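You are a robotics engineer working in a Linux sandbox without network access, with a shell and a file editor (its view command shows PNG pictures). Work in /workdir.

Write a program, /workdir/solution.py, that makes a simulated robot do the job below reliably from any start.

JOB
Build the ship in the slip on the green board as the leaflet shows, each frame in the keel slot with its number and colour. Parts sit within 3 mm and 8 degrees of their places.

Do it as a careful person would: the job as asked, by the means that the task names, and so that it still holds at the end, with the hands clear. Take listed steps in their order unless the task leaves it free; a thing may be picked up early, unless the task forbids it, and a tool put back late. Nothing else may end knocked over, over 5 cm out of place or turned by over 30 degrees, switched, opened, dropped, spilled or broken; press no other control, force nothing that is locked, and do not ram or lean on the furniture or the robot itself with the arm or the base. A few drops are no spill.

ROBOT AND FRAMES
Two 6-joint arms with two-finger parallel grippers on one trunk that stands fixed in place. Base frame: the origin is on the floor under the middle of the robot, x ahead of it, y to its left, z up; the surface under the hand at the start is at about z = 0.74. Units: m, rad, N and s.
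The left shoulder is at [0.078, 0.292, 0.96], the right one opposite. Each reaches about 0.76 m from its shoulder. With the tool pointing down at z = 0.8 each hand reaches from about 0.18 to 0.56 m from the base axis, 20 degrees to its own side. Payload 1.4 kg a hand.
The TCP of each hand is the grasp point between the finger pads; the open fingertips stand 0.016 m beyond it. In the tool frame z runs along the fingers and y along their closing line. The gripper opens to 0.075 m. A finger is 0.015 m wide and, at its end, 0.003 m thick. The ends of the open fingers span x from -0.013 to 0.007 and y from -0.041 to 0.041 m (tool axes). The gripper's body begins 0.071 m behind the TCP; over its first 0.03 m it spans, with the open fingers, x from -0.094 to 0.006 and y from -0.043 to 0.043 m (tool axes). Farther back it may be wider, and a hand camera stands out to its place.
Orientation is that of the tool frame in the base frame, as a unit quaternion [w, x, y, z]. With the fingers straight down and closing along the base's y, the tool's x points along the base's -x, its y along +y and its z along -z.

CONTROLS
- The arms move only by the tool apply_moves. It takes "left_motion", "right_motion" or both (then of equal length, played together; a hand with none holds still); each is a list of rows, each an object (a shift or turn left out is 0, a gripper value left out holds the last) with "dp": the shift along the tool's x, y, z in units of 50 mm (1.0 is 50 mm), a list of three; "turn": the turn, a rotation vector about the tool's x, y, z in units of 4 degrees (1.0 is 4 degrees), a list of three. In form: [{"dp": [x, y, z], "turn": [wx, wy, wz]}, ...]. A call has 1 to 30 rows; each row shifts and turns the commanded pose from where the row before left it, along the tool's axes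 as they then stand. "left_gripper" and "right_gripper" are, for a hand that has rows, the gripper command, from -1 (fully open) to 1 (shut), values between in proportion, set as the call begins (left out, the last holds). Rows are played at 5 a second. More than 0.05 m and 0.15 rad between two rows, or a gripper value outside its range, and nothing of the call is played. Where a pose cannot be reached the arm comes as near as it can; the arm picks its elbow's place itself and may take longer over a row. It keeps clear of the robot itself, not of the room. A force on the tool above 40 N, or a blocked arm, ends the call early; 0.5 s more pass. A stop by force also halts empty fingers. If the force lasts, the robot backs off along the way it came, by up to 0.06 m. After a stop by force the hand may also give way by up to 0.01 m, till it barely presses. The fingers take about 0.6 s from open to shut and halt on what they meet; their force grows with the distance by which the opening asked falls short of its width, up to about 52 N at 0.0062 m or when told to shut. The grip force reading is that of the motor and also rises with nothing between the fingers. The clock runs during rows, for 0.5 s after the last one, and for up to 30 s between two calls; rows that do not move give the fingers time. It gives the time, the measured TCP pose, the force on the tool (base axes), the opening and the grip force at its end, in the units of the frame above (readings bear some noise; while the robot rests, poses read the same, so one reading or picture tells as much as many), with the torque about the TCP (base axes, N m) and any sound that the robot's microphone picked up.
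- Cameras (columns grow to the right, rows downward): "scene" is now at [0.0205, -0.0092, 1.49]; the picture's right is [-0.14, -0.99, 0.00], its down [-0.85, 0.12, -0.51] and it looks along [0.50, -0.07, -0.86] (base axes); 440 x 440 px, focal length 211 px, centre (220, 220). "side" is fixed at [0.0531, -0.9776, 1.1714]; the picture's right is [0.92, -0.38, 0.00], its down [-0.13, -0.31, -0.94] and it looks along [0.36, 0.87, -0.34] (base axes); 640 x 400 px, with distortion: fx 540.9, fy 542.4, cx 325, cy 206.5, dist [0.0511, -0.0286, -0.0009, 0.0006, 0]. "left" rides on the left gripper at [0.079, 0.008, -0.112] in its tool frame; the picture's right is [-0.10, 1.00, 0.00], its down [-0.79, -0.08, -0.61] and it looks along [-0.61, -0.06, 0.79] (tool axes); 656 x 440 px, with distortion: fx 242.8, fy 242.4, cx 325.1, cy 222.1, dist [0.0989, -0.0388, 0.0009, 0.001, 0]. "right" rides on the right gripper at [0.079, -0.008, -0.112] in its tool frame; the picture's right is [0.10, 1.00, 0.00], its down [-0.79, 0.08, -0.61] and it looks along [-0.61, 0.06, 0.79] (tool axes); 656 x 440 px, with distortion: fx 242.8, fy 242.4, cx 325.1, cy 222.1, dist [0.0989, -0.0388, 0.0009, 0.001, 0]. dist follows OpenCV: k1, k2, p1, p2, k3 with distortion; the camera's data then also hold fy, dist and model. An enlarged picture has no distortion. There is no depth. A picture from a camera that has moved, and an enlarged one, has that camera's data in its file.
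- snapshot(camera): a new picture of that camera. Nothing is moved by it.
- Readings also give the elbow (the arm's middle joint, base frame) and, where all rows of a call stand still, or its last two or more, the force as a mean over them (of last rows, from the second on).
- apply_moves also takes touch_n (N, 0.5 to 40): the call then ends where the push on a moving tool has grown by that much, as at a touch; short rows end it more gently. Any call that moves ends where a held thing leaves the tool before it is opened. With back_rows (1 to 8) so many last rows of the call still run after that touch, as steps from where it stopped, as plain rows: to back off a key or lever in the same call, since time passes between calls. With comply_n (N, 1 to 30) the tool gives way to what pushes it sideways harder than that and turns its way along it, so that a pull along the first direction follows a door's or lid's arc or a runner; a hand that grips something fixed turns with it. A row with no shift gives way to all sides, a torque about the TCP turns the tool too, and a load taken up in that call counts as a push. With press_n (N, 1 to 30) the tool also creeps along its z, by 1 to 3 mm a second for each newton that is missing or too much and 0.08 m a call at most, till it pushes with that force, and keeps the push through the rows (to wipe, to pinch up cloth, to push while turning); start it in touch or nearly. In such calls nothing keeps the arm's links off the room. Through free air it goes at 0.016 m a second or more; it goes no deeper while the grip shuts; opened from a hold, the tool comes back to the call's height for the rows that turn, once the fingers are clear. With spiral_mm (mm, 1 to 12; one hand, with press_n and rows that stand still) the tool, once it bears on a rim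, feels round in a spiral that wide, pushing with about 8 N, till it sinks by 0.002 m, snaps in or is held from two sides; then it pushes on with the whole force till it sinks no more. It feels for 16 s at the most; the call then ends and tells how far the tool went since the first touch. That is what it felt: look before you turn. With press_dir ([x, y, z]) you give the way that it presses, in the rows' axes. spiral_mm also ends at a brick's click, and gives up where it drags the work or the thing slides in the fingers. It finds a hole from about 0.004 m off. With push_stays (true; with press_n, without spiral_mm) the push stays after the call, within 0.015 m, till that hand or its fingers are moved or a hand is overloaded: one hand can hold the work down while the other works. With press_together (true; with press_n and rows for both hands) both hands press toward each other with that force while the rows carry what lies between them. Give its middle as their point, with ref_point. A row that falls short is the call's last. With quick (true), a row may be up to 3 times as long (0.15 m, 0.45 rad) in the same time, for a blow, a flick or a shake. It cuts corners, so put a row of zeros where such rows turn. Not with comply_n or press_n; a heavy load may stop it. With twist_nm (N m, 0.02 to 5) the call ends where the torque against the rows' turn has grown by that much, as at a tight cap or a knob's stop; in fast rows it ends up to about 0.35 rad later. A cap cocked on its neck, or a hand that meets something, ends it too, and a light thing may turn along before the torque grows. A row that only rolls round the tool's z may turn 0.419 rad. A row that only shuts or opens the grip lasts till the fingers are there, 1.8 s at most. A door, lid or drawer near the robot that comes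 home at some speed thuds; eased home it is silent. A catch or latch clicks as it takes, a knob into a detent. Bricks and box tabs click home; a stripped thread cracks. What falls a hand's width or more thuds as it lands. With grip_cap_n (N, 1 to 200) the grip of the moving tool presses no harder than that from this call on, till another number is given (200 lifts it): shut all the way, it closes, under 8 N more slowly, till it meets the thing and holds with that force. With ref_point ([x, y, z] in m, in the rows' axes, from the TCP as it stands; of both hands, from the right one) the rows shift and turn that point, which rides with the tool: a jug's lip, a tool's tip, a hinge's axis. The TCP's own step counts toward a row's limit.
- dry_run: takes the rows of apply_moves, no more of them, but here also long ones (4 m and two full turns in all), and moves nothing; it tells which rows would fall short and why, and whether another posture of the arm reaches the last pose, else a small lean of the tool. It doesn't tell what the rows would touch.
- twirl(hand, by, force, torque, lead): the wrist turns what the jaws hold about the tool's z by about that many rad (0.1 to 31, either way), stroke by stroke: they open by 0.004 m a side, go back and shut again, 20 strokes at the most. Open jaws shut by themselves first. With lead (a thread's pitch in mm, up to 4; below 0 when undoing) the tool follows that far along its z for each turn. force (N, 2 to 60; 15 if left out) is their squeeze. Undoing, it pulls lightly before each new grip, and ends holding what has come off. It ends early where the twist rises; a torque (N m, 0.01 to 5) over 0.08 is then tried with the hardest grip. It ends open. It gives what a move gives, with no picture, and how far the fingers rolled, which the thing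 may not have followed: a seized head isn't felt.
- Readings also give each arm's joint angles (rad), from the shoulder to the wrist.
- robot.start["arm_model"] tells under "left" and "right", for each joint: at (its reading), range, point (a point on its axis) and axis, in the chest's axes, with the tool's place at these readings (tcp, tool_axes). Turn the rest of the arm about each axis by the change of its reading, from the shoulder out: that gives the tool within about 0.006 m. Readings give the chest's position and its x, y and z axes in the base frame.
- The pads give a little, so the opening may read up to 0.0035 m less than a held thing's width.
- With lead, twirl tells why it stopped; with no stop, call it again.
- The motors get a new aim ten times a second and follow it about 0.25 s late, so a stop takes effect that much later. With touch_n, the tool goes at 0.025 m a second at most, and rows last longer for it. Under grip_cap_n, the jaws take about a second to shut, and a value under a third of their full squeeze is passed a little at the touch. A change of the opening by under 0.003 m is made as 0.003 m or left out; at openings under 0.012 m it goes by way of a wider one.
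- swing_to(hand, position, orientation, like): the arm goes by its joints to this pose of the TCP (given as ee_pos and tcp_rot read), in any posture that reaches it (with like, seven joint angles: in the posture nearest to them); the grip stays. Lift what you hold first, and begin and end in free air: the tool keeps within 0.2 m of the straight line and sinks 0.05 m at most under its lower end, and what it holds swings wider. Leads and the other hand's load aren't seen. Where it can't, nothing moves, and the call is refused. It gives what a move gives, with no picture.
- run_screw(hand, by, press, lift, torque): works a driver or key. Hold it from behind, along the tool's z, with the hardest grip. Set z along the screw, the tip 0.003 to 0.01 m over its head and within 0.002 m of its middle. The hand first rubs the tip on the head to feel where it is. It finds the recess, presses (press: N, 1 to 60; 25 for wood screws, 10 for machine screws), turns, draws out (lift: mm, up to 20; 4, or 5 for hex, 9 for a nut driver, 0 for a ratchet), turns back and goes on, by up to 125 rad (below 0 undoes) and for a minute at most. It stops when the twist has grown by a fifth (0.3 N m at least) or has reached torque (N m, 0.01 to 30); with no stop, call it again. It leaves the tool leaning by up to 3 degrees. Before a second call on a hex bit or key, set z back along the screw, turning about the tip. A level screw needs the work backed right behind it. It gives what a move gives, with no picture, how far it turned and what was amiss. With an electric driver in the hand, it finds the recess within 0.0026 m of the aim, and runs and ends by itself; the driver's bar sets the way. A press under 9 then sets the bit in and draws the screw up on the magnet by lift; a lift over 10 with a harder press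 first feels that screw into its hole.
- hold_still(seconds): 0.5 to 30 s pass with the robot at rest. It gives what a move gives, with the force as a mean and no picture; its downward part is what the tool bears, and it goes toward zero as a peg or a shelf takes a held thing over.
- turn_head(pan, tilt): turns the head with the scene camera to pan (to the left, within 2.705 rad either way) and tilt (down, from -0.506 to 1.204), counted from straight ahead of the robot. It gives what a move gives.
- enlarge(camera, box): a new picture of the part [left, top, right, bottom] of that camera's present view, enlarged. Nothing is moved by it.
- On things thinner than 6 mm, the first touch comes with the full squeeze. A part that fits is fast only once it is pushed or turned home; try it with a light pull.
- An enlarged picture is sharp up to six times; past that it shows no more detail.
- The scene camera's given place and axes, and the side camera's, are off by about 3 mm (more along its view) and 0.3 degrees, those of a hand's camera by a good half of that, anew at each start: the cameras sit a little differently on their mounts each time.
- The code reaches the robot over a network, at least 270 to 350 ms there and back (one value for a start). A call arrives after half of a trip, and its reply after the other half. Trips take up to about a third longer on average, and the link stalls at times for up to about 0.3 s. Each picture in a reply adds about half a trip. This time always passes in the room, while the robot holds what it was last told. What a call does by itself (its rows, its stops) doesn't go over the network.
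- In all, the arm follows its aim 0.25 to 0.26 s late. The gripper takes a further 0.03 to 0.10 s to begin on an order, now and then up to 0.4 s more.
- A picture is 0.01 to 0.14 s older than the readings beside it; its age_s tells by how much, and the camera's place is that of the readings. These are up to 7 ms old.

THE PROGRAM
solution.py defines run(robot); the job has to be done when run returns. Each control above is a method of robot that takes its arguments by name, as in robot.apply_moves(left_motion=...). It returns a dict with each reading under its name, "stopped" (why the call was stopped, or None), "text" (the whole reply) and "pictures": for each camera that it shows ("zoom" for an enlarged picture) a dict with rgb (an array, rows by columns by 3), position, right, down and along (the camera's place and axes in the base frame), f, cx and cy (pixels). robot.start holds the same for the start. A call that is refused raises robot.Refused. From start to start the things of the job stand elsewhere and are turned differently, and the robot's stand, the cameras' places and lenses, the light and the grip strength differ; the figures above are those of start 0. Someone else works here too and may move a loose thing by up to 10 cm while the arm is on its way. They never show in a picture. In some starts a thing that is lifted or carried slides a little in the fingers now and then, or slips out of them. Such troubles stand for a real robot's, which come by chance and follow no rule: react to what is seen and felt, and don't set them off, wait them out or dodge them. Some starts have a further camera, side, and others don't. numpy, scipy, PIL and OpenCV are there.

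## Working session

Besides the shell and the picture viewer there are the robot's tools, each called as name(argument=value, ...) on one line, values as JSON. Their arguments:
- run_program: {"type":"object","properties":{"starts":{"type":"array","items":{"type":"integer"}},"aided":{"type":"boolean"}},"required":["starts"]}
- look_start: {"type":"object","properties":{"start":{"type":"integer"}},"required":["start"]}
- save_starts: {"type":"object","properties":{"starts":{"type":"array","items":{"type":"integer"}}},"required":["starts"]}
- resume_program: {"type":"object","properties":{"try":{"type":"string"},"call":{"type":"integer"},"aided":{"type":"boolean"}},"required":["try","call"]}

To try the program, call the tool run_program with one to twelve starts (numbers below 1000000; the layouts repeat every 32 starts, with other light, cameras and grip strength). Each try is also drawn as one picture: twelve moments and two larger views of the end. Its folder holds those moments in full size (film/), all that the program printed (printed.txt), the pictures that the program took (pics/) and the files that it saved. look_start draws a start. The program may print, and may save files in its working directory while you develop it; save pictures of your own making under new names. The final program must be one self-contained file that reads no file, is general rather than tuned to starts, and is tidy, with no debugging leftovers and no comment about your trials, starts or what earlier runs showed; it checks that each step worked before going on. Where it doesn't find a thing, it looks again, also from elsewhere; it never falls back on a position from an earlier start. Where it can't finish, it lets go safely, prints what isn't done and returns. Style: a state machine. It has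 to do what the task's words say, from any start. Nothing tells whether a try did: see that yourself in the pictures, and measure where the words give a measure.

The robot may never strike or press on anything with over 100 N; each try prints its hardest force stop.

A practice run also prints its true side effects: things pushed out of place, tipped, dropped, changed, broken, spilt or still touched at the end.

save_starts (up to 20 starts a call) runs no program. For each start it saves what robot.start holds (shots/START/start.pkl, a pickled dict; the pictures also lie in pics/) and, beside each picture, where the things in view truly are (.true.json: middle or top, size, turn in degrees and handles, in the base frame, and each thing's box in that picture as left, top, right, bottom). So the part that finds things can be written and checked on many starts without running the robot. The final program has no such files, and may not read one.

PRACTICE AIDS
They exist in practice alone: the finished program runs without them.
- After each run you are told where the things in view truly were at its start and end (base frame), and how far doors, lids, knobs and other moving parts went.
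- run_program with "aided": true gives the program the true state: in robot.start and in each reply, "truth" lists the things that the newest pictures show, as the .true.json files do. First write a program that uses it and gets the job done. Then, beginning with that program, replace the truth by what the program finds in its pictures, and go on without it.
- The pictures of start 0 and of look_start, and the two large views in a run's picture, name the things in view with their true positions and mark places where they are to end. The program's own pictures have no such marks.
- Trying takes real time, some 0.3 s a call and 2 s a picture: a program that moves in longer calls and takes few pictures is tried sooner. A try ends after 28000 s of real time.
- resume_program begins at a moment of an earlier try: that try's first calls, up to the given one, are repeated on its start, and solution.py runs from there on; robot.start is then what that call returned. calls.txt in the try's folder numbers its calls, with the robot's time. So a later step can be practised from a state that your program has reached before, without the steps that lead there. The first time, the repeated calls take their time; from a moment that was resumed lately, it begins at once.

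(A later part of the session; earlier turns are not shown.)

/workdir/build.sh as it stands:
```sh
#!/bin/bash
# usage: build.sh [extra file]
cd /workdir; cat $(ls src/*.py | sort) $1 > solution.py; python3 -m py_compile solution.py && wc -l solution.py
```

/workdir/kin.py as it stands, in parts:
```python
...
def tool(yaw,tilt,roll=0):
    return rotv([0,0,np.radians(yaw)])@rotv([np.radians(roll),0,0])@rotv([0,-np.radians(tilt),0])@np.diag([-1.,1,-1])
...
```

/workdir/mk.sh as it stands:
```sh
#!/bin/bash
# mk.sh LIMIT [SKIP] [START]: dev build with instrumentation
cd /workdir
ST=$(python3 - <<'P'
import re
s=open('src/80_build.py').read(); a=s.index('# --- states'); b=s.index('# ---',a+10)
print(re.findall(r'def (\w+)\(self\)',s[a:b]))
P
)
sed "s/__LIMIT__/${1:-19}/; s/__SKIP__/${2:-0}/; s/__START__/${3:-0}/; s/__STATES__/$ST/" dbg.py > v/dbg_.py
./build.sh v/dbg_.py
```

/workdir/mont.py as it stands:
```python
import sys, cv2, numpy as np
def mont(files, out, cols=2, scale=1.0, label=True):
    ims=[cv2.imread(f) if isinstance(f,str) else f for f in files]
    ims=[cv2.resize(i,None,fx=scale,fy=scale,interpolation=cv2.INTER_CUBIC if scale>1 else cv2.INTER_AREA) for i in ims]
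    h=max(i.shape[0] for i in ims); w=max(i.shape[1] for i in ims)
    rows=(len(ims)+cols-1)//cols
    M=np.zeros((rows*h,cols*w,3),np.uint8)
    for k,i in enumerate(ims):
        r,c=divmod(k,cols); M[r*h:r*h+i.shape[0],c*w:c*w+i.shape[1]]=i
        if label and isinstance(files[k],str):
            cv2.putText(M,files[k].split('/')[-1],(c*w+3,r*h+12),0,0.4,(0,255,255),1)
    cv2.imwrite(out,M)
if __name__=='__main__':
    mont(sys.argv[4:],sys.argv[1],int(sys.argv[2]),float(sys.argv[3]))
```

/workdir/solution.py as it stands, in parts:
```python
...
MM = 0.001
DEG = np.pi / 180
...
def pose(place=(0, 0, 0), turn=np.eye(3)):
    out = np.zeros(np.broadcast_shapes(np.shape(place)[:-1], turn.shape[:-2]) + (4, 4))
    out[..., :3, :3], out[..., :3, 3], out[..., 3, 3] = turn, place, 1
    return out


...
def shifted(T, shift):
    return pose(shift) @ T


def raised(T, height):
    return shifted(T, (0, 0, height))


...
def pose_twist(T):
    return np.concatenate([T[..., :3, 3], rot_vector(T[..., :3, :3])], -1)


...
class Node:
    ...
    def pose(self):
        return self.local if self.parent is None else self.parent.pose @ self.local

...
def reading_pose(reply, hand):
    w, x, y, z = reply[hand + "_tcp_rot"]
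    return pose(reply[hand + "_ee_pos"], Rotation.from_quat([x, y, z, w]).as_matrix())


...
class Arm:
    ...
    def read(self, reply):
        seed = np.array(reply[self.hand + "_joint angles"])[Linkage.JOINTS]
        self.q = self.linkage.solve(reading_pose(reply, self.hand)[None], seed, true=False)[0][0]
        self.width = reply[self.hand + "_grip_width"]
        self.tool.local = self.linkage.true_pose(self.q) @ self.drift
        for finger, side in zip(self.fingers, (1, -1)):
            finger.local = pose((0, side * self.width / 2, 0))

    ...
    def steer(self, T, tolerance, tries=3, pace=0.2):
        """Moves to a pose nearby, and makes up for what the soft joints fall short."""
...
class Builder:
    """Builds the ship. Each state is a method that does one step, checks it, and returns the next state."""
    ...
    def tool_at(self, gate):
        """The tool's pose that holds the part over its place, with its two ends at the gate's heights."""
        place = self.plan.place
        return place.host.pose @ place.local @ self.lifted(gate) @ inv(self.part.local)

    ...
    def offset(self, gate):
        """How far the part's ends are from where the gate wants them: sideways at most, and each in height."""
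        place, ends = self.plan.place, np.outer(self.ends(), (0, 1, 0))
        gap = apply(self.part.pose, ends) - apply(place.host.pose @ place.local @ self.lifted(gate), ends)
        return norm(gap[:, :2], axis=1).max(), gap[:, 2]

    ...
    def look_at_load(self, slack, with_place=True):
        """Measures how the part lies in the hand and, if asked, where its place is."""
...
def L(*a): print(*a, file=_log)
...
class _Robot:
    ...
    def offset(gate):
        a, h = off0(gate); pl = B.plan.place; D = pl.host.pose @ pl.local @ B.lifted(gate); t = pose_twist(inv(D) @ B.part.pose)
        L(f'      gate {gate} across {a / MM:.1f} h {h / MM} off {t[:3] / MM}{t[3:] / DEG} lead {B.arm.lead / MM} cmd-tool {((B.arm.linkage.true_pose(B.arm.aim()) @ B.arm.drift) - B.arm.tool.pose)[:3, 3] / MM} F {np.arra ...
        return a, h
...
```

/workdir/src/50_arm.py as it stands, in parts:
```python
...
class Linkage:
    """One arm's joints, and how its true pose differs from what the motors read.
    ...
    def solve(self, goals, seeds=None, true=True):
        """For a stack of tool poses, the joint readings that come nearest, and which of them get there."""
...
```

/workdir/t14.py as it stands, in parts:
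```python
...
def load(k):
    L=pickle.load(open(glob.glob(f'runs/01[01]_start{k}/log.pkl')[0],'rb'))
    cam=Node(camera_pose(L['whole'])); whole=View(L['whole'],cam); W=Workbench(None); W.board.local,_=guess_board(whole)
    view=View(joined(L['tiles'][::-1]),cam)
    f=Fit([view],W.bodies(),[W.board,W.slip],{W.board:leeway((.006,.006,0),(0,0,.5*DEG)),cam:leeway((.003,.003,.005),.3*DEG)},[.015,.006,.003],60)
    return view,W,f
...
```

View /workdir/v/a.png

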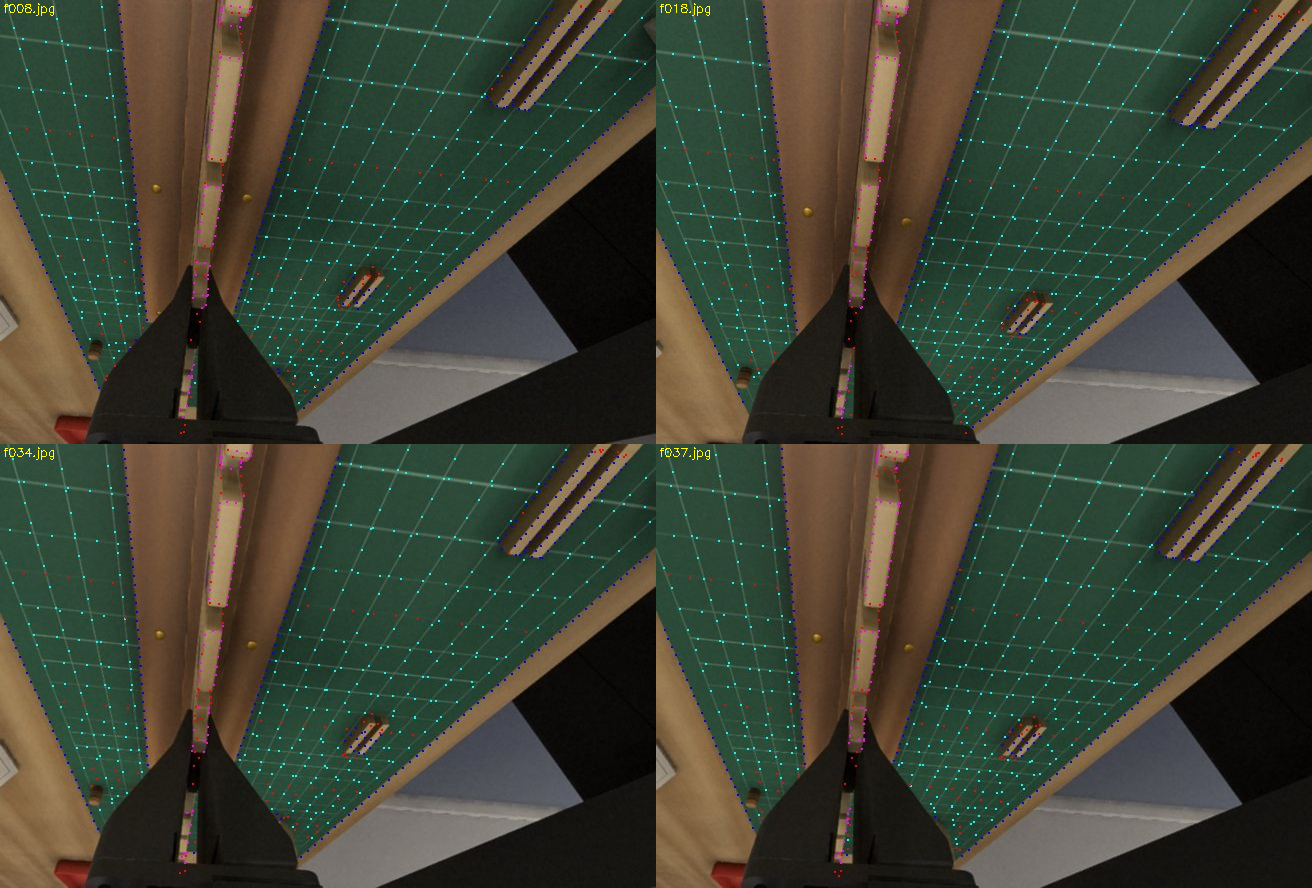

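```bash
cd /workdir && cat > x5.py <<'E'

def _fit_in(self):
    arm = self.arm
    def line_up(dx, dy, gate=(17, 17)):
        for _ in range(2):
            arm.steer(shifted(self.tool_at(gate), (dx, dy, 0)), 0.0008, 3)
            self.look_at_load(1)
        self.offset(gate)
    def press(rows, **kw):
        down = (-arm.tool.pose[2, :3]).tolist()
        t0 = self.robot.last['time']
        r = self.robot.apply_moves(**{arm.hand + '_motion': [{}] * rows}, press_dir=down, **kw)
        before = arm.command
        arm.read(r); L('   PRESS', kw, 'dt', r['time'] - t0, r['stopped'], '|', [l for l in r['text'].split('\n') if not l.startswith(('left_', 'right_', 'chest', 'head', 'time'))])
        L('     read-oldcmd', (reading_pose(r, arm.hand) - before)[:3, 3] / MM, 'F', r[arm.hand + '_force'])
        arm.command = reading_pose(r, arm.hand)
        self.look_at_load(1); self.offset((0, 0))
        p0 = arm.command
        up = arm.command[2, :3] * 0.005 / 0.05
        r = self.robot.apply_moves(**{arm.hand + '_motion': [{'dp': up.tolist()}] * 6})
        arm.read(r); arm.command = raised(p0, 0.03)
        L('     after +30:', pose_twist(inv(arm.command) @ reading_pose(r, arm.hand)) / np.r_[[MM] * 3, [DEG] * 3], (reading_pose(r, arm.hand) - p0)[:3, 3] / MM)
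        r = self.robot.swing_to(hand=arm.hand, position=arm.command[:3, 3].tolist(), orientation=np.roll(Rotation.from_matrix(arm.command[:3, :3]).as_quat(), 1).tolist(), like=r[arm.hand + '_joint angles'])
        arm.read(r); arm.lead = np.zeros(3)
        L('     after swing:', r['time'] - self.robot.last['time'], pose_twist(inv(arm.command) @ reading_pose(r, arm.hand)) / np.r_[[MM] * 3, [DEG] * 3])
    for dx, dy, kw in [(0, 0, dict(press_n=3)), (0.003, 0, dict(press_n=3)), (0.003, 0, dict(press_n=5, spiral_mm=5)), (-0.003, 0, dict(press_n=5, spiral_mm=5)), (0.0, 0.003, dict(press_n=8, spiral_mm=8)), (0.004, 0, dict(press_n=3, spiral_mm=8))]:
        L('TRY', dx, dy)
        line_up(dx, dy)
        press(15, **kw)
    line_up(0, 0)
    press(15, press_n=5, spiral_mm=5)
    return None
Builder.fit_in = _fit_in
E
./mk.sh 3 && cat x5.py >> solution.py
```

```text
1854 solution.py
```

run_program(starts=[0])

```text
start 0: the program ran to its end; ended at 225 s after 111 calls; force stops 0; side effects: ship keel is still touched; picture: runs/013_start0/film.png
truly, at the start (base frame, m): plywood keel middle [0.33, -0.096, 0.783], turned -90.0 degrees; number one frame middle [0.37, 0.269, 0.773], turned -90.0 degrees; number two frame middle [0.51, 0.223, 0.773], turned -90.0 degrees; number three frame middle [0.37, 0.177, 0.773], turned -90.0 degrees; number four frame middle [0.51, 0.315, 0.773], turned -90.0 degrees; number five frame middle [0.37, 0.315, 0.773], turned -90.0 degrees; number six frame middle [0.51, 0.177, 0.773], turned -90.0 degrees; number seven frame middle [0.37, 0.223, 0.773], turned -90.0 degrees; number eight frame middle [0.51, 0.269, 0.773], turned -90.0 degrees; number nine frame middle [0.51, 0.131, 0.773], turned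 -90.0 degrees; aft deck middle [0.57, -0.399, 0.755], turned 16.0 degrees; fore deck middle [0.43, -0.398, 0.755], turned -90.0 degrees; white deckhouse middle [0.275, -0.192, 0.759], turned -112.0 degrees; cargo grating middle [0.391, -0.271, 0.755], turned 133.0 degrees; brass capstan middle [0.452, -0.504, 0.756], turned -150.0 degrees; water cask middle [0.4, 0.13, 0.755], turned 150.0 degrees
truly, at the end (base frame, m): plywood keel middle [0.47, -0.103, 0.82], turned -90.0 degrees; number one frame middle [0.37, 0.269, 0.773], turned -90.0 degrees; number two frame middle [0.51, 0.223, 0.773], turned -90.0 degrees; number three frame middle [0.37, 0.177, 0.773], turned -90.0 degrees; number four frame middle [0.51, 0.315, 0.773], turned -90.0 degrees; number five frame middle [0.37, 0.315, 0.773], turned -90.0 degrees; number six frame middle [0.51, 0.177, 0.773], turned -90.0 degrees; number seven frame middle [0.37, 0.223, 0.773], turned -90.0 degrees; number eight frame middle [0.51, 0.269, 0.773], turned -90.0 degrees; number nine frame middle [0.51, 0.131, 0.773], turned -90.0 degrees; aft deck middle [0.57, -0.399, 0.755], turned 16.0 degrees; fore deck middle [0.43, -0.398, 0.755], turned -90.0 degrees; white deckhouse middle [0.275, -0.192, 0.759], turned -112.0 degrees; cargo grating middle [0.391, -0.271, 0.755], turned 133.0 degrees; brass capstan middle [0.452, -0.504, 0.756], turned -150.0 degrees; water cask middle [0.4, 0.13, 0.755], turned 150.0 degrees
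Not done: keel, frame 1, frame 2, frame 3, frame 4, frame 5, frame 6, frame 7, frame 8, frame 9, aft deck, fore deck, deckhouse, grating, far cask, near cask, capstan, aft mast, fore mast
```

```bash
cd /workdir && cat > lg <<'E'
#!/bin/bash
sed 's/  */ /g; s/\[ /[/g; s/ \]/]/g' runs/$1*/log.txt
E
chmod +x lg; ./lg 013 | grep -v '^ f0' | tail -50 | cut -c1-420
```

```text
 PRESS {'press_n': 3} dt 4.5 None | ["right joints allow a turn about the tool's z of: [3.316, -0.873]"]
 read-oldcmd [1. -1.8 -2.1] F [1.6, 0.5, 5.2]
 gate (0, 0) across 3.0 h [15.3 15.6] off [2.1 0.6 15.5][0.1 -0.6 -0.3] lead [0.4 2. 0.2] cmd-tool [0. 0. -0.] F [1.6 0.5 5.2] w 4.7
 after +30: [5.8 2.9 18.4 -1.2 0.5 0.3] [-3.2 -1.7 10.8]
 after swing: 1.0999999999999943 [2.8 0.6 5. -0.5 0.3 0.3]
TRY 0.003 0
 gate (17, 17) across 3.3 h [-0.2 -1.5] off [2.8 0.3 -0.8][-0.3 0.2 0.2] lead [0.2 -0.4 0.8] cmd-tool [0.1 -0.5 1.2] F [1. 0.7 0.6] w 4.7
 PRESS {'press_n': 3} dt 4.5 None | ["right joints allow a turn about the tool's z of: [3.316, -0.873]"]
 read-oldcmd [0.3 0.4 -1.9] F [1.7, 0.7, 4.5]
 gate (0, 0) across 3.9 h [16.1 15.4] off [3.8 0.4 15.8][-0.2 -0.2 0.] lead [0.2 -0.4 0.8] cmd-tool [0. 0. -0.] F [1.7 0.7 4.5] w 4.7
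 after +30: [3.8 3.1 13.8 -0.9 0.4 0.] [-3.4 -0.8 15.8]
 after swing: 1.0 [1. 1.4 5.3 -0.7 0.3 0.1]
TRY 0.003 0
 gate (17, 17) across 4.0 h [-1. 0.1] off [3.7 0.3 -0.5][0.2 -0.1 -0.1] lead [0.6 -0. -0.3] cmd-tool [0.4 -0.2 -0.3] F [-1.3 -2.1 -0.4] w 4.7
 STOP stopped in row 15 (right hand): it sank and bears again, or is held from two sides; the commanded pose is now the measured one
 PRESS {'press_n': 5, 'spiral_mm': 5} dt 14.299999999999997 stopped in row 15 (right hand): it sank and bears again, or is held from two sides; the commanded pose is now the measured one | ["right joints allow a turn about the tool's z of: [3.316, -0.873]", 'the right tool went since the first touch: [0.0089, -0.0106, -0.0142]', 'stopped in row 15 (right hand): it sank and bears again, or is held from two sides; the 
 read-oldcmd [7.9 -10.4 -15.9] F [0.3, 0.4, -0.5]
 gate (0, 0) across 17.8 h [0.4 2.1] off [14.8 -9.9 1.3][0.4 -2.6 -0.] lead [0.6 -0. -0.3] cmd-tool [0. -0. 0.] F [0.3 0.4 -0.5] w 4.7
 after +30: [2.8 3.3 6.8 -0.9 0.4 0.2] [-3.1 -1.1 22.7]
 after swing: 1.0 [2.3 2.6 6.1 -0.9 0.4 0.]
TRY -0.003 0
 gate (17, 17) across 2.8 h [0.1 -0.9] off [-2.8 -0. -0.4][-0.2 0. 0.] lead [-0. 1.9 0.5] cmd-tool [-0.1 1.9 0.8] F [-5.3 -3.6 -0.3] w 4.7
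 STOP stopped in row 15 (right hand): it sank and bears again, or is held from two sides; the commanded pose is now the measured one
 PRESS {'press_n': 5, 'spiral_mm': 5} dt 4.800000000000011 stopped in row 15 (right hand): it sank and bears again, or is held from two sides; the commanded pose is now the measured one | ["right joints allow a turn about the tool's z of: [3.316, -0.873]", 'the right tool went since the first touch: [0.0002, -0.0004, -0.0129]', 'stopped in row 15 (right hand): it sank and bears again, or is held from two sides; the c
 read-oldcmd [2.2 -2. -15.9] F [0.3, 0.4, 0.6]
 gate (0, 0) across 0.3 h [1. 1.9] off [-0. 0.3 1.5][0.2 -0.8 0.1] lead [-0. 1.9 0.5] cmd-tool [-0. -0. -0.] F [0.3 0.4 0.6] w 4.7
 after +30: [2.9 1.8 7.4 -0.8 0.3 0.1] [-1.9 -1. 22.1]
 after swing: 1.0 [2.5 2.1 6. -0.9 0.2 0.2]
TRY 0.0 0.003
 gate (17, 17) across 2.7 h [-0.4 -1.] off [-0.4 2.6 -0.7][-0.1 0.1 0.] lead [0.3 1.9 -0.4] cmd-tool [0.3 2. -0.2] F [-2. -0.1 -0.8] w 4.7
 STOP stopped in row 15 (right hand): it sank and bears again, or is held from two sides; the commanded pose is now the measured one
 PRESS {'press_n': 8, 'spiral_mm': 8} dt 13.400000000000006 stopped in row 15 (right hand): it sank and bears again, or is held from two sides; the commanded pose is now the measured one | ["right joints allow a turn about the tool's z of: [3.316, -0.873]", 'the right tool went since the first touch: [0.0112, -0.0159, -0.0142]', 'stopped in row 15 (right hand): it sank and bears again, or is held from two sides; the 
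 read-oldcmd [13.3 -17.3 -15.5] F [0.0, 0.3, 0.7]
 gate (0, 0) across 17.4 h [-1.9 6.6] off [14.8 -9. 2.4][1.9 -1.7 -0.1] lead [0.3 1.9 -0.4] cmd-tool [-0. 0. 0.] F [0. 0.3 0.7] w 4.3
 after +30: [3. 1.7 7.1 -0.6 0.2 0.2] [-1.6 -0.9 22.3]
 after swing: 1.0 [2.4 1.5 5.4 -0.4 0.2 0.1]
TRY 0.004 0
 gate (17, 17) across 6.3 h [-1.1 3.3] off [5.6 0.9 1.1][1. -0.3 -0.3] lead [-3.6 -0.5 -5.4] cmd-tool [-4. -0.6 -5.8] F [1. -0.4 1.9] w 4.3
 STOP stopped in row 15 (right hand): it sank and bears again, or is held from two sides; the commanded pose is now the measured one
 PRESS {'press_n': 3, 'spiral_mm': 8} dt 14.900000000000006 stopped in row 15 (right hand): it sank and bears again, or is held from two sides; the commanded pose is now the measured one | ["right joints allow a turn about the tool's z of: [3.316, -0.873]", 'the right tool went since the first touch: [0.0088, -0.0066, -0.0153]', 'stopped in row 15 (right hand): it sank and bears again, or is held from two sides; the 
 read-oldcmd [14.3 -7.1 -9.8] F [3.5, 2.0, -0.4]
 gate (0, 0) across 16.8 h [0.5 2.1] off [15.4 -6.2 1.3][0.3 -1.1 0.1] lead [-3.6 -0.5 -5.4] cmd-tool [-0. 0. 0.] F [3.5 2. -0.4] w 4.3
 after +30: [2.9 2.5 7.5 -0.8 0.5 0.2] [-2.5 -0.8 22.]
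 after swing: 1.0 [2.6 2.2 6.9 -0.8 0.5 0.2]
 gate (17, 17) across 1.3 h [-1.6 -1.1] off [-0.7 -0.6 -1.4][0.1 0.4 -0.2] lead [-0.1 2.1 5.1] cmd-tool [0. 2.3 5.8] F [0.7 0.8 -0.8] w 4.3
 PRESS {'press_n': 5, 'spiral_mm': 5} dt 19.599999999999994 None | ["right joints allow a turn about the tool's z of: [3.316, -0.873]", 'the right tool went since the first touch: [0.0006, 0.0004, -0.0003]']
 read-oldcmd [1.7 -3.8 -20.8] F [-0.8, 4.5, 7.5]
 gate (0, 0) across 2.9 h [-2.2 6.4] off [0.2 2.9 2.1][1.9 -0.2 -0.2] lead [-0.1 2.1 5.1] cmd-tool [0. -0. 0.] F [-0.8 4.5 7.5] w 4.3
 after +30: [8.4 -0.7 21.8 -0.5 -0.6 0.2] [0.3 -1.4 6.7]
 after swing: 1.0 [1.2 1.8 5.6 -1. -0.3 0.2]
```

```bash
cd /workdir && ls runs; cat x3.py | head -70; echo ------; cat x4.py | head -60
```

```text
002_start1
003_start1
004_start1
005_start7
006_start7
007_start1
008_start1
008_start2
009_start1
010_start0
010_start1
010_start2
010_start3
010_start4
010_start5
010_start6
010_start7
011_start10
011_start11
011_start12
011_start13
011_start14
011_start15
011_start8
011_start9
012_start0
013_start0

import pickle
def run(robot):
    st=robot.start; h='right'; K=Linkage(st,h); log=[]
    def quat(T):
        x,y,z,w=Rotation.from_matrix(T[:3,:3]).as_quat(); return [w,x,y,z]
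    S={}
    def swing(T):
        r=robot.swing_to(hand=h,position=T[:3,3].tolist(),orientation=quat(T)); S['cmd']=T; return r
    def play(Ts,**kw):
        rows=[]
        for T in Ts:
            t=pose_twist(inv(S['cmd'])@T); rows.append(dict(dp=(t[:3]/.05).tolist(),turn=(t[3:]/(4*DEG)).tolist())); S['cmd']=T
        return robot.apply_moves(right_motion=rows,**kw)
    def rec(tag,r,pic=True):
        p=robot.enlarge(camera=h,box=[128,40,528,310]) if pic else None
        log.append((tag,S['cmd'],r,p))

    def rec(tag,r): log.append((tag,S['cmd'],{k:v for k,v in r.items() if k!='pictures'}))
    swing(pose((.45,-.12,.95),tool_turn(0,10*DEG)))
    T0=pose((.47,-.11,.87),tool_turn(0,10*DEG)); rec('swing',swing(T0)); q0=K.solve(T0,K.posture(T0),False)
    for k in range(6): rec('zero1',play([T0]))
    for k in range(3): rec('zero8',play([T0]*8))
    for k in range(1,9): rec('tiny',play([shifted(T0,(.0001*k,0,0))]))
    rec('home',play([T0]))
    for j in (0,1,2,3):
        for a in [.2,.4,.6,.8,1.0,1.2,1.4,1.2,1.0,.8,.6,.4,.2,0]:
            rec('j%d'%j,play([K.read_pose(q0+np.eye(6)[j]*a*DEG)]))
    for n in (1,4,12):
        for k in range(4):
            play([shifted(T0,(0,0,.02))]*2)
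            r=play([shifted(T0,(0,0,.02*(1-(i+1)/n))) for i in range(n)]); rec('down%d'%n,r)
            rec('  then',robot.hold_still(seconds=.5))
    for k in range(4):
        play([shifted(T0,(0,0,.02))]*2); rec('swing',swing(T0))
    pickle.dump((st,log),open('log.pkl','wb'))
------

import pickle
def run(robot):
    log={}
    arms=[Arm(robot,h) for h in HANDS]
    for a in arms:
        a.swing(pose((0.14,a.side*0.6,0.99),tool_turn(a.side*75*DEG,15*DEG)))
    robot.turn_head(pan=-0.15,tilt=1.05)
    h,w=robot.start['pictures']['scene']['rgb'].shape[:2]
    p=robot.enlarge(camera='scene',box=[0,0,w,h])['pictures']['zoom']
    cam=Node(camera_pose(p)); v=View(p,cam); B,s=guess_board(v); print(B[:3,3],s)
    log['whole']=p; log['tiles']=[]
    for y0,y1 in ((-.49,-.17),(-.19,.13),(.11,.43)):
        pts=apply(B,list(itertools.product((-.235,.16),(y0,y1),(0,))))
        box=box_round(p,cam,pts,1/6); print(box)
        log['tiles'].append(robot.enlarge(camera='scene',box=box)['pictures']['zoom'])
    pickle.dump(log,open('log.pkl','wb'))
```

```bash
cd /workdir && cat > t19.py <<'E'
from dev import *
st,log=pickle.load(open('runs/009_start1/log.pkl','rb'))
for tag,cmd,r in log:
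    if tag.startswith(('down','swing','tiny','home','zero')): print(tag,(reading_pose(r,'right')-cmd)[:3,3]/MM,r['right_force'])
E
python3 t19.py
```

```text
swing [-1.8  2.   0.1] [-0.3, -0.2, 1.1]
zero1 [-1.5  2.1  0.3] [0.2, 1.0, 1.2]
zero1 [-1.5  2.   0.3] [-1.0, 0.7, -0.3]
zero1 [-1.5  2.   0.3] [0.2, -0.7, 0.1]
zero1 [-1.5  1.9  0.3] [0.7, 0.5, 0.6]
zero1 [-1.4  1.9  0.3] [0.6, 0.1, 0.0]
zero1 [-1.4  1.8  0.3] [-0.2, 0.8, -0.1]
zero8 [-1.4  1.8  0.3] [1.4, 0.3, -0.2]
zero8 [-1.4  1.7  0.3] [0.1, 0.9, 1.1]
zero8 [-1.3  1.6  0.3] [0.2, 0.1, 0.3]
tiny [-1.4  1.6  0.2] [0.4, 0.3, -0.1]
tiny [-1.9  1.6 -0.3] [1.4, 0.5, 0.6]
tiny [-2.   1.6 -0.4] [1.1, 1.6, 0.6]
tiny [-2.   1.7 -0.4] [0.1, -0.3, -0.9]
tiny [-2.1  1.7 -0.3] [-0.9, -0.4, -0.7]
tiny [-1.2  1.9  0.5] [-1.2, -0.6, 0.0]
tiny [-1.4  2.2  0.6] [-0.7, -0.2, -0.7]
tiny [-1.5  2.2  0.5] [0.1, -0.2, -0.1]
home [-0.6  1.9  0.6] [1.2, -0.5, -0.1]
down1 [3.1 1.5 4.1] [0.5, -0.2, 3.0]
down1 [-0.2 -1.  -1.2] [-0.1, 0.4, 0.5]
down1 [ 0.9 -0.3  1.5] [-1.9, -0.9, -0.6]
down1 [ 1.  -0.1  3.4] [0.1, 0.6, 0.9]
down4 [ 0.5 -0.3  2.4] [-0.3, 0.3, -0.1]
down4 [-0.6 -0.5  2.5] [1.9, 0.7, -0.1]
down4 [0.8 1.3 3.3] [-3.5, -1.6, -1.3]
down4 [0.8 0.3 3.8] [-0.8, -0.1, 0.0]
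down12 [-0.9 -0.7  1. ] [-0.8, 0.0, 0.8]
down12 [-1.6 -0.7  3.3] [0.7, 0.0, -0.7]
down12 [-1.1 -0.7  3.1] [3.6, 1.6, 1.2]
down12 [-0.8 -0.2  5.7] [0.2, 0.2, 1.6]
swing [0.9 0.2 4.2] [2.4, 1.3, -0.1]
swing [ 1.3 -0.4  3.8] [-0.1, 0.0, 1.8]
swing [1.7 0.2 4.3] [0.8, -0.3, 0.3]
swing [0.9 0.5 3.3] [1.3, 0.4, 1.4]
```

```bash
cd /workdir && cat > t19.py <<'E'
from dev import *
st,log=pickle.load(open('runs/009_start1/log.pkl','rb'))
K=Linkage(st,'right')
for tag,cmd,r in log:
    if tag.startswith(('j','down','tiny')):
        seed=np.array(r['right_joint angles'])[K.JOINTS]
        q,c=K.solve(np.array([reading_pose(r,'right'),cmd]),seed,true=False)[0]
        if tag=='tiny' : c0=c
        print(tag,np.round((c-c0)/DEG,1),(c-q)/DEG)
E
python3 t19.py | sed 's/  */ /g'
```

```text
tiny [0. 0. 0. 0. 0. 0.] [-0.12 0.06 -0.06 -0.08 0.42 0.19]
tiny [0. 0. 0. 0. 0. 0.] [-0.13 0.04 -0.15 -0.08 0.47 0.17]
tiny [0. 0. 0. 0. 0. 0.] [-0.13 0.06 -0.21 -0.04 0.46 0.17]
tiny [0. 0. 0. 0. 0. 0.] [-0.14 0.05 -0.19 -0.05 0.46 0.16]
tiny [0. 0. 0. 0. 0. 0.] [-0.15 0.08 -0.21 -0.05 0.46 0.15]
tiny [0. 0. 0. 0. 0. 0.] [-0.11 0.16 -0.18 0.08 0.47 0.08]
tiny [0. 0. 0. 0. 0. 0.] [-0.16 0.18 -0.19 0.07 0.46 0.04]
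tiny [0. 0. 0. 0. 0. 0.] [-0.16 0.2 -0.24 0.11 0.46 0.03]
j0 [ 0.2 -0.2 0.3 -0.1 0. 0. ] [ 0.05 0.07 0. -0.01 0.46 0.04]
j0 [ 0.4 -0.2 0.3 -0.1 0. 0. ] [ 0.19 -0.02 0.28 -0.45 0.45 0.09]
j0 [ 0.6 -0.2 0.3 -0.1 0. 0. ] [ 0.18 -0.06 0.3 -0.44 0.43 0. ]
j0 [ 0.8 -0.2 0.3 -0.1 0. 0. ] [ 0.1 -0.04 -0.32 0.16 0.15 -0.03]
j0 [ 1. -0.2 0.3 -0.1 0. 0. ] [ 0.16 -0.05 -0.15 0.1 0.1 0.07]
j0 [ 1.2 -0.2 0.3 -0.1 0. 0. ] [ 0.2 -0.03 -0.14 0.06 0.08 0.03]
j0 [ 1.4 -0.2 0.3 -0.1 0. 0. ] [ 0.16 0.01 -0.16 0.09 0.17 0.13]
j0 [ 1.2 -0.2 0.3 -0.1 0. 0. ] [ 0.04 0.01 -0.13 0.06 0.18 0.09]
j0 [ 1. -0.2 0.3 -0.1 0. 0. ] [-0.04 0.09 -0.27 0.07 0.08 0.1 ]
j0 [ 0.8 -0.2 0.3 -0.1 0. 0. ] [-0.07 0.13 -0.18 -0. 0.2 0.03]
j0 [ 0.6 -0.2 0.3 -0.1 0. 0. ] [-0.14 0.03 -0.1 -0.08 -0.01 -0.06]
j0 [ 0.4 -0.2 0.3 -0.1 0. 0. ] [-0.18 -0.06 0.43 -0.35 0.06 -0.01]
j0 [ 0.2 -0.2 0.3 -0.1 0. 0. ] [-0.11 -0.02 0.2 -0.16 0.08 -0.09]
j0 [ 0. -0.2 0.3 -0.1 0. 0. ] [-0.17 -0.01 0.11 -0.08 0.09 -0.06]
j1 [ 0. 0. 0.3 -0.1 0. 0. ] [-0.05 0.2 -0.35 0.17 0.2 -0.07]
j1 [ 0. 0.2 0.3 -0.1 0. 0. ] [-0.15 0.46 -0.41 0.37 0.1 -0.04]
j1 [ 0. 0.4 0.3 -0.1 0. 0. ] [-0.15 0.17 0.09 -0.21 -0.03 -0.06]
j1 [ 0. 0.6 0.3 -0.1 0. 0. ] [-0.08 0.39 0.14 -0.21 0.09 0.01]
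j1 [ 0. 0.8 0.3 -0.1 0. 0. ] [-0.07 0.34 -0.28 0.2 0.08 0.02]
j1 [ 0. 1. 0.3 -0.1 0. 0. ] [-0.13 0.41 -0.06 0.2 0.02 -0.04]
j1 [ 0. 1.2 0.3 -0.1 0. 0. ] [-0.13 0.22 0.11 -0.04 0.1 -0.06]
j1 [ 0. 1. 0.3 -0.1 0. 0. ] [-0.14 -0.15 0.5 -0.26 0.1 -0.08]
j1 [ 0. 0.8 0.3 -0.1 0. 0. ] [-0.09 -0.24 0.26 0.02 0.17 -0.02]
j1 [ 0. 0.6 0.3 -0.1 0. 0. ] [-0.22 -0.29 0. 0.14 -0.1 -0.01]
j1 [ 0. 0.4 0.3 -0.1 0. 0. ] [-0.15 -0.65 0.19 -0.1 -0.01 -0.08]
j1 [ 0. 0.2 0.3 -0.1 0. 0. ] [-0.19 -0.77 0.53 -0.42 0.2 -0.13]
j1 [ 0. 0. 0.3 -0.1 0. 0. ] [-0.27 -0.49 0.37 -0.11 -0.09 -0.05]
j1 [ 0. -0.2 0.3 -0.1 0. 0. ] [-0.11 -0.35 0.09 0.14 0.04 -0. ]
j2 [ 0. -0.2 0.5 -0.1 0. 0. ] [-0.04 -0.51 0.42 -0.09 0.03 -0.06]
j2 [ 0. -0.2 0.7 -0.1 0. 0. ] [-0.02 -0.4 0.14 0.01 0.03 -0.05]
j2 [ 0. -0.2 0.9 -0.1 0. 0. ] [ 0.03 -0.39 0.49 -0.24 0.08 -0. ]
j2 [ 0. -0.2 1.1 -0.1 0. 0. ] [-0.07 -0.34 0.49 -0.09 0.08 0.01]
j2 [ 0. -0.2 1.3 -0.1 0. 0. ] [ 0.02 -0.37 0.25 -0.03 0.01 -0.02]
j2 [ 0. -0.2 1.5 -0.1 0. 0. ] [-0.1 -0.22 0.3 0.01 0.11 -0.04]
j2 [ 0. -0.2 1.7 -0.1 0. 0. ] [ 0.06 -0.25 0.12 0.18 0.11 0.01]
j2 [ 0. -0.2 1.5 -0.1 0. 0. ] [-0.04 -0.32 0.23 -0.23 0.04 -0.1 ]
j2 [ 0. -0.2 1.3 -0.1 0. 0. ] [-0.05 -0.25 0.37 -0.38 0.05 0.02]
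j2 [ 0. -0.2 1.1 -0.1 0. 0. ] [-0.05 -0.34 0.33 -0.2 0.07 0.03]
j2 [ 0. -0.2 0.9 -0.1 0. 0. ] [-0.08 -0.37 0.22 -0.3 -0.04 0. ]
j2 [ 0. -0.2 0.7 -0.1 0. 0. ] [-0.22 -0.32 -0.08 0.15 0.01 -0.13]
j2 [ 0. -0.2 0.5 -0.1 0. 0. ] [-0.11 -0.34 0.05 -0.05 -0.02 -0.01]
j2 [ 0. -0.2 0.3 -0.1 0. 0. ] [-0.11 -0.33 0.64 -0.49 -0.07 -0.11]
j3 [ 0. -0.2 0.3 0.1 0. 0. ] [-0.08 -0.25 0.04 0.13 -0.02 -0.09]
j3 [ 0. -0.2 0.3 0.3 0. 0. ] [-0.05 -0.16 -0.38 0.39 -0.02 -0.07]
j3 [ 0. -0.2 0.3 0.5 0. 0. ] [-0.05 -0.04 -0.58 0.68 -0.02 -0.07]
j3 [ 0. -0.2 0.3 0.7 0. 0. ] [-0.07 -0.17 -0.5 0.47 0.06 0. ]
j3 [ 0. -0.2 0.3 0.9 0. 0. ] [-0.03 -0.1 -0.54 0.53 0.12 0.04]
j3 [ 0. -0.2 0.3 1.1 0. 0. ] [-0.1 0.09 -0.75 0.7 0. -0.02]
j3 [ 0. -0.2 0.3 1.3 0. 0. ] [-0.06 0.05 -0.71 0.65 -0. 0.01]
j3 [ 0. -0.2 0.3 1.1 0. 0. ] [-0.04 0.01 -0.63 0.42 -0. 0.03]
j3 [ 0. -0.2 0.3 0.9 0. 0. ] [-0.03 -0.09 0.14 -0.2 0. -0.07]
j3 [ 0. -0.2 0.3 0.7 0. 0. ] [ 0.02 0.18 -0.38 0.42 -0.11 0.01]
j3 [ 0. -0.2 0.3 0.5 0. 0. ] [-0.06 -0.03 -0.03 -0.14 -0.03 0.03]
j3 [ 0. -0.2 0.3 0.3 0. 0. ] [-0.07 -0.04 0.2 -0.3 -0.02 0.03]
j3 [ 0. -0.2 0.3 0.1 0. 0. ] [-0.06 -0.1 0.31 -0.59 -0.13 -0.07]
j3 [ 0. -0.2 0.3 -0.1 0. 0. ] [ 0.04 0.09 -0.41 0.15 -0.05 -0.07]
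down1 [ 0. -0.2 0.3 -0.1 0. 0. ] [ 0.01 0.09 0.79 -0.13 0.04 -0.08]
down1 [ 0. -0.2 0.3 -0.1 0. 0. ] [ 0.09 0.22 -0.65 0.52 -0.03 -0.01]
down1 [ 0. -0.2 0.3 -0.1 0. 0. ] [ 0.08 0.55 -0.61 0.66 -0.01 -0.01]
down1 [ 0. -0.2 0.3 -0.1 0. 0. ] [ 0.06 0.29 0.28 -0.22 -0.03 -0.04]
down4 [ 0. -0.2 0.3 -0.1 0. 0. ] [ 0.05 0.39 -0.13 0.08 -0.03 -0.05]
down4 [ 0. -0.2 0.3 -0.1 0. 0. ] [ 0.03 0.56 -0.39 0.08 0.02 0.04]
down4 [ 0. -0.2 0.3 -0.1 0. 0. ] [-0.1 0.34 0.17 -0.02 0.02 -0.08]
down4 [ 0. -0.2 0.3 -0.1 0. 0. ] [-0.02 0.42 0.15 -0.12 -0.08 0. ]
down12 [ 0. -0.2 0.3 -0.1 0. 0. ] [ 0.04 0.31 -0.31 -0.01 0.01 0.03]
down12 [ 0. -0.2 0.3 -0.1 0. 0. ] [-0.02 0.69 -0.43 -0.17 -0.04 -0.01]
down12 [ 0. -0.2 0.3 -0.1 0. 0. ] [ 0.03 0.73 -0.55 0.06 0.02 0.04]
down12 [ 0. -0.2 0.3 -0.1 0. 0. ] [-0.05 0.93 -0.29 -0.19 -0.08 -0.02]
```

```bash
cd /workdir && ls shots/0 shots/0/pics; head -c 1200 shots/0/pics/*scene*.true.json
```

```text
shots/0:
pics
start.pkl

shots/0/pics:
000_left.json
000_left.png
000_left.true.json
000_right.json
000_right.png
000_right.true.json
000_scene.json
000_scene.png
000_scene.true.json
000_side.json
000_side.png
000_side.true.json
{"time_s": 0.0, "things": [{"name": "plywood keel", "centre": [0.33, -0.096, 0.783], "size": [0.352, 0.005, 0.076], "yaw": -90.0, "tilt": 0, "foot_top_z": [0.745, 0.821], "box": [184, 231, 283, 251]}, {"name": "number one frame", "centre": [0.37, 0.269, 0.773], "size": [0.005, 0.058, 0.056], "yaw": -90.0, "tilt": 0, "foot_top_z": [0.745, 0.801], "box": [129, 235, 136, 253]}, {"name": "number two frame", "centre": [0.51, 0.223, 0.773], "size": [0.005, 0.071, 0.056], "yaw": -90.0, "tilt": 0, "foot_top_z": [0.745, 0.801]}, {"name": "number three frame", "centre": [0.37, 0.177, 0.773], "size": [0.005, 0.08, 0.056], "yaw": -90.0, "tilt":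 0, "foot_top_z": [0.745, 0.801], "box": [156, 229, 161, 252]}, {"name": "number four frame", "centre": [0.51, 0.315, 0.773], "size": [0.005, 0.086, 0.056], "yaw": -90.0, "tilt": 0, "foot_top_z": [0.745, 0.801]}, {"name": "number five frame", "centre": [0.37, 0.315, 0.773], "size": [0.005, 0.09, 0.056], "yaw": -90.0, "tilt": 0, "foot_top_z": [0.745, 0.801], "box": [115, 236, 125, 259]}, {"name": "number six frame", "centre": [0.51, 0.177, 0.773], "size": [0.005, 0.083, 0.056], "yaw": -90.0, "tilt": 0, "foot_top_z": [0.745, 0.801], "box": [157, 198, 161, 
```

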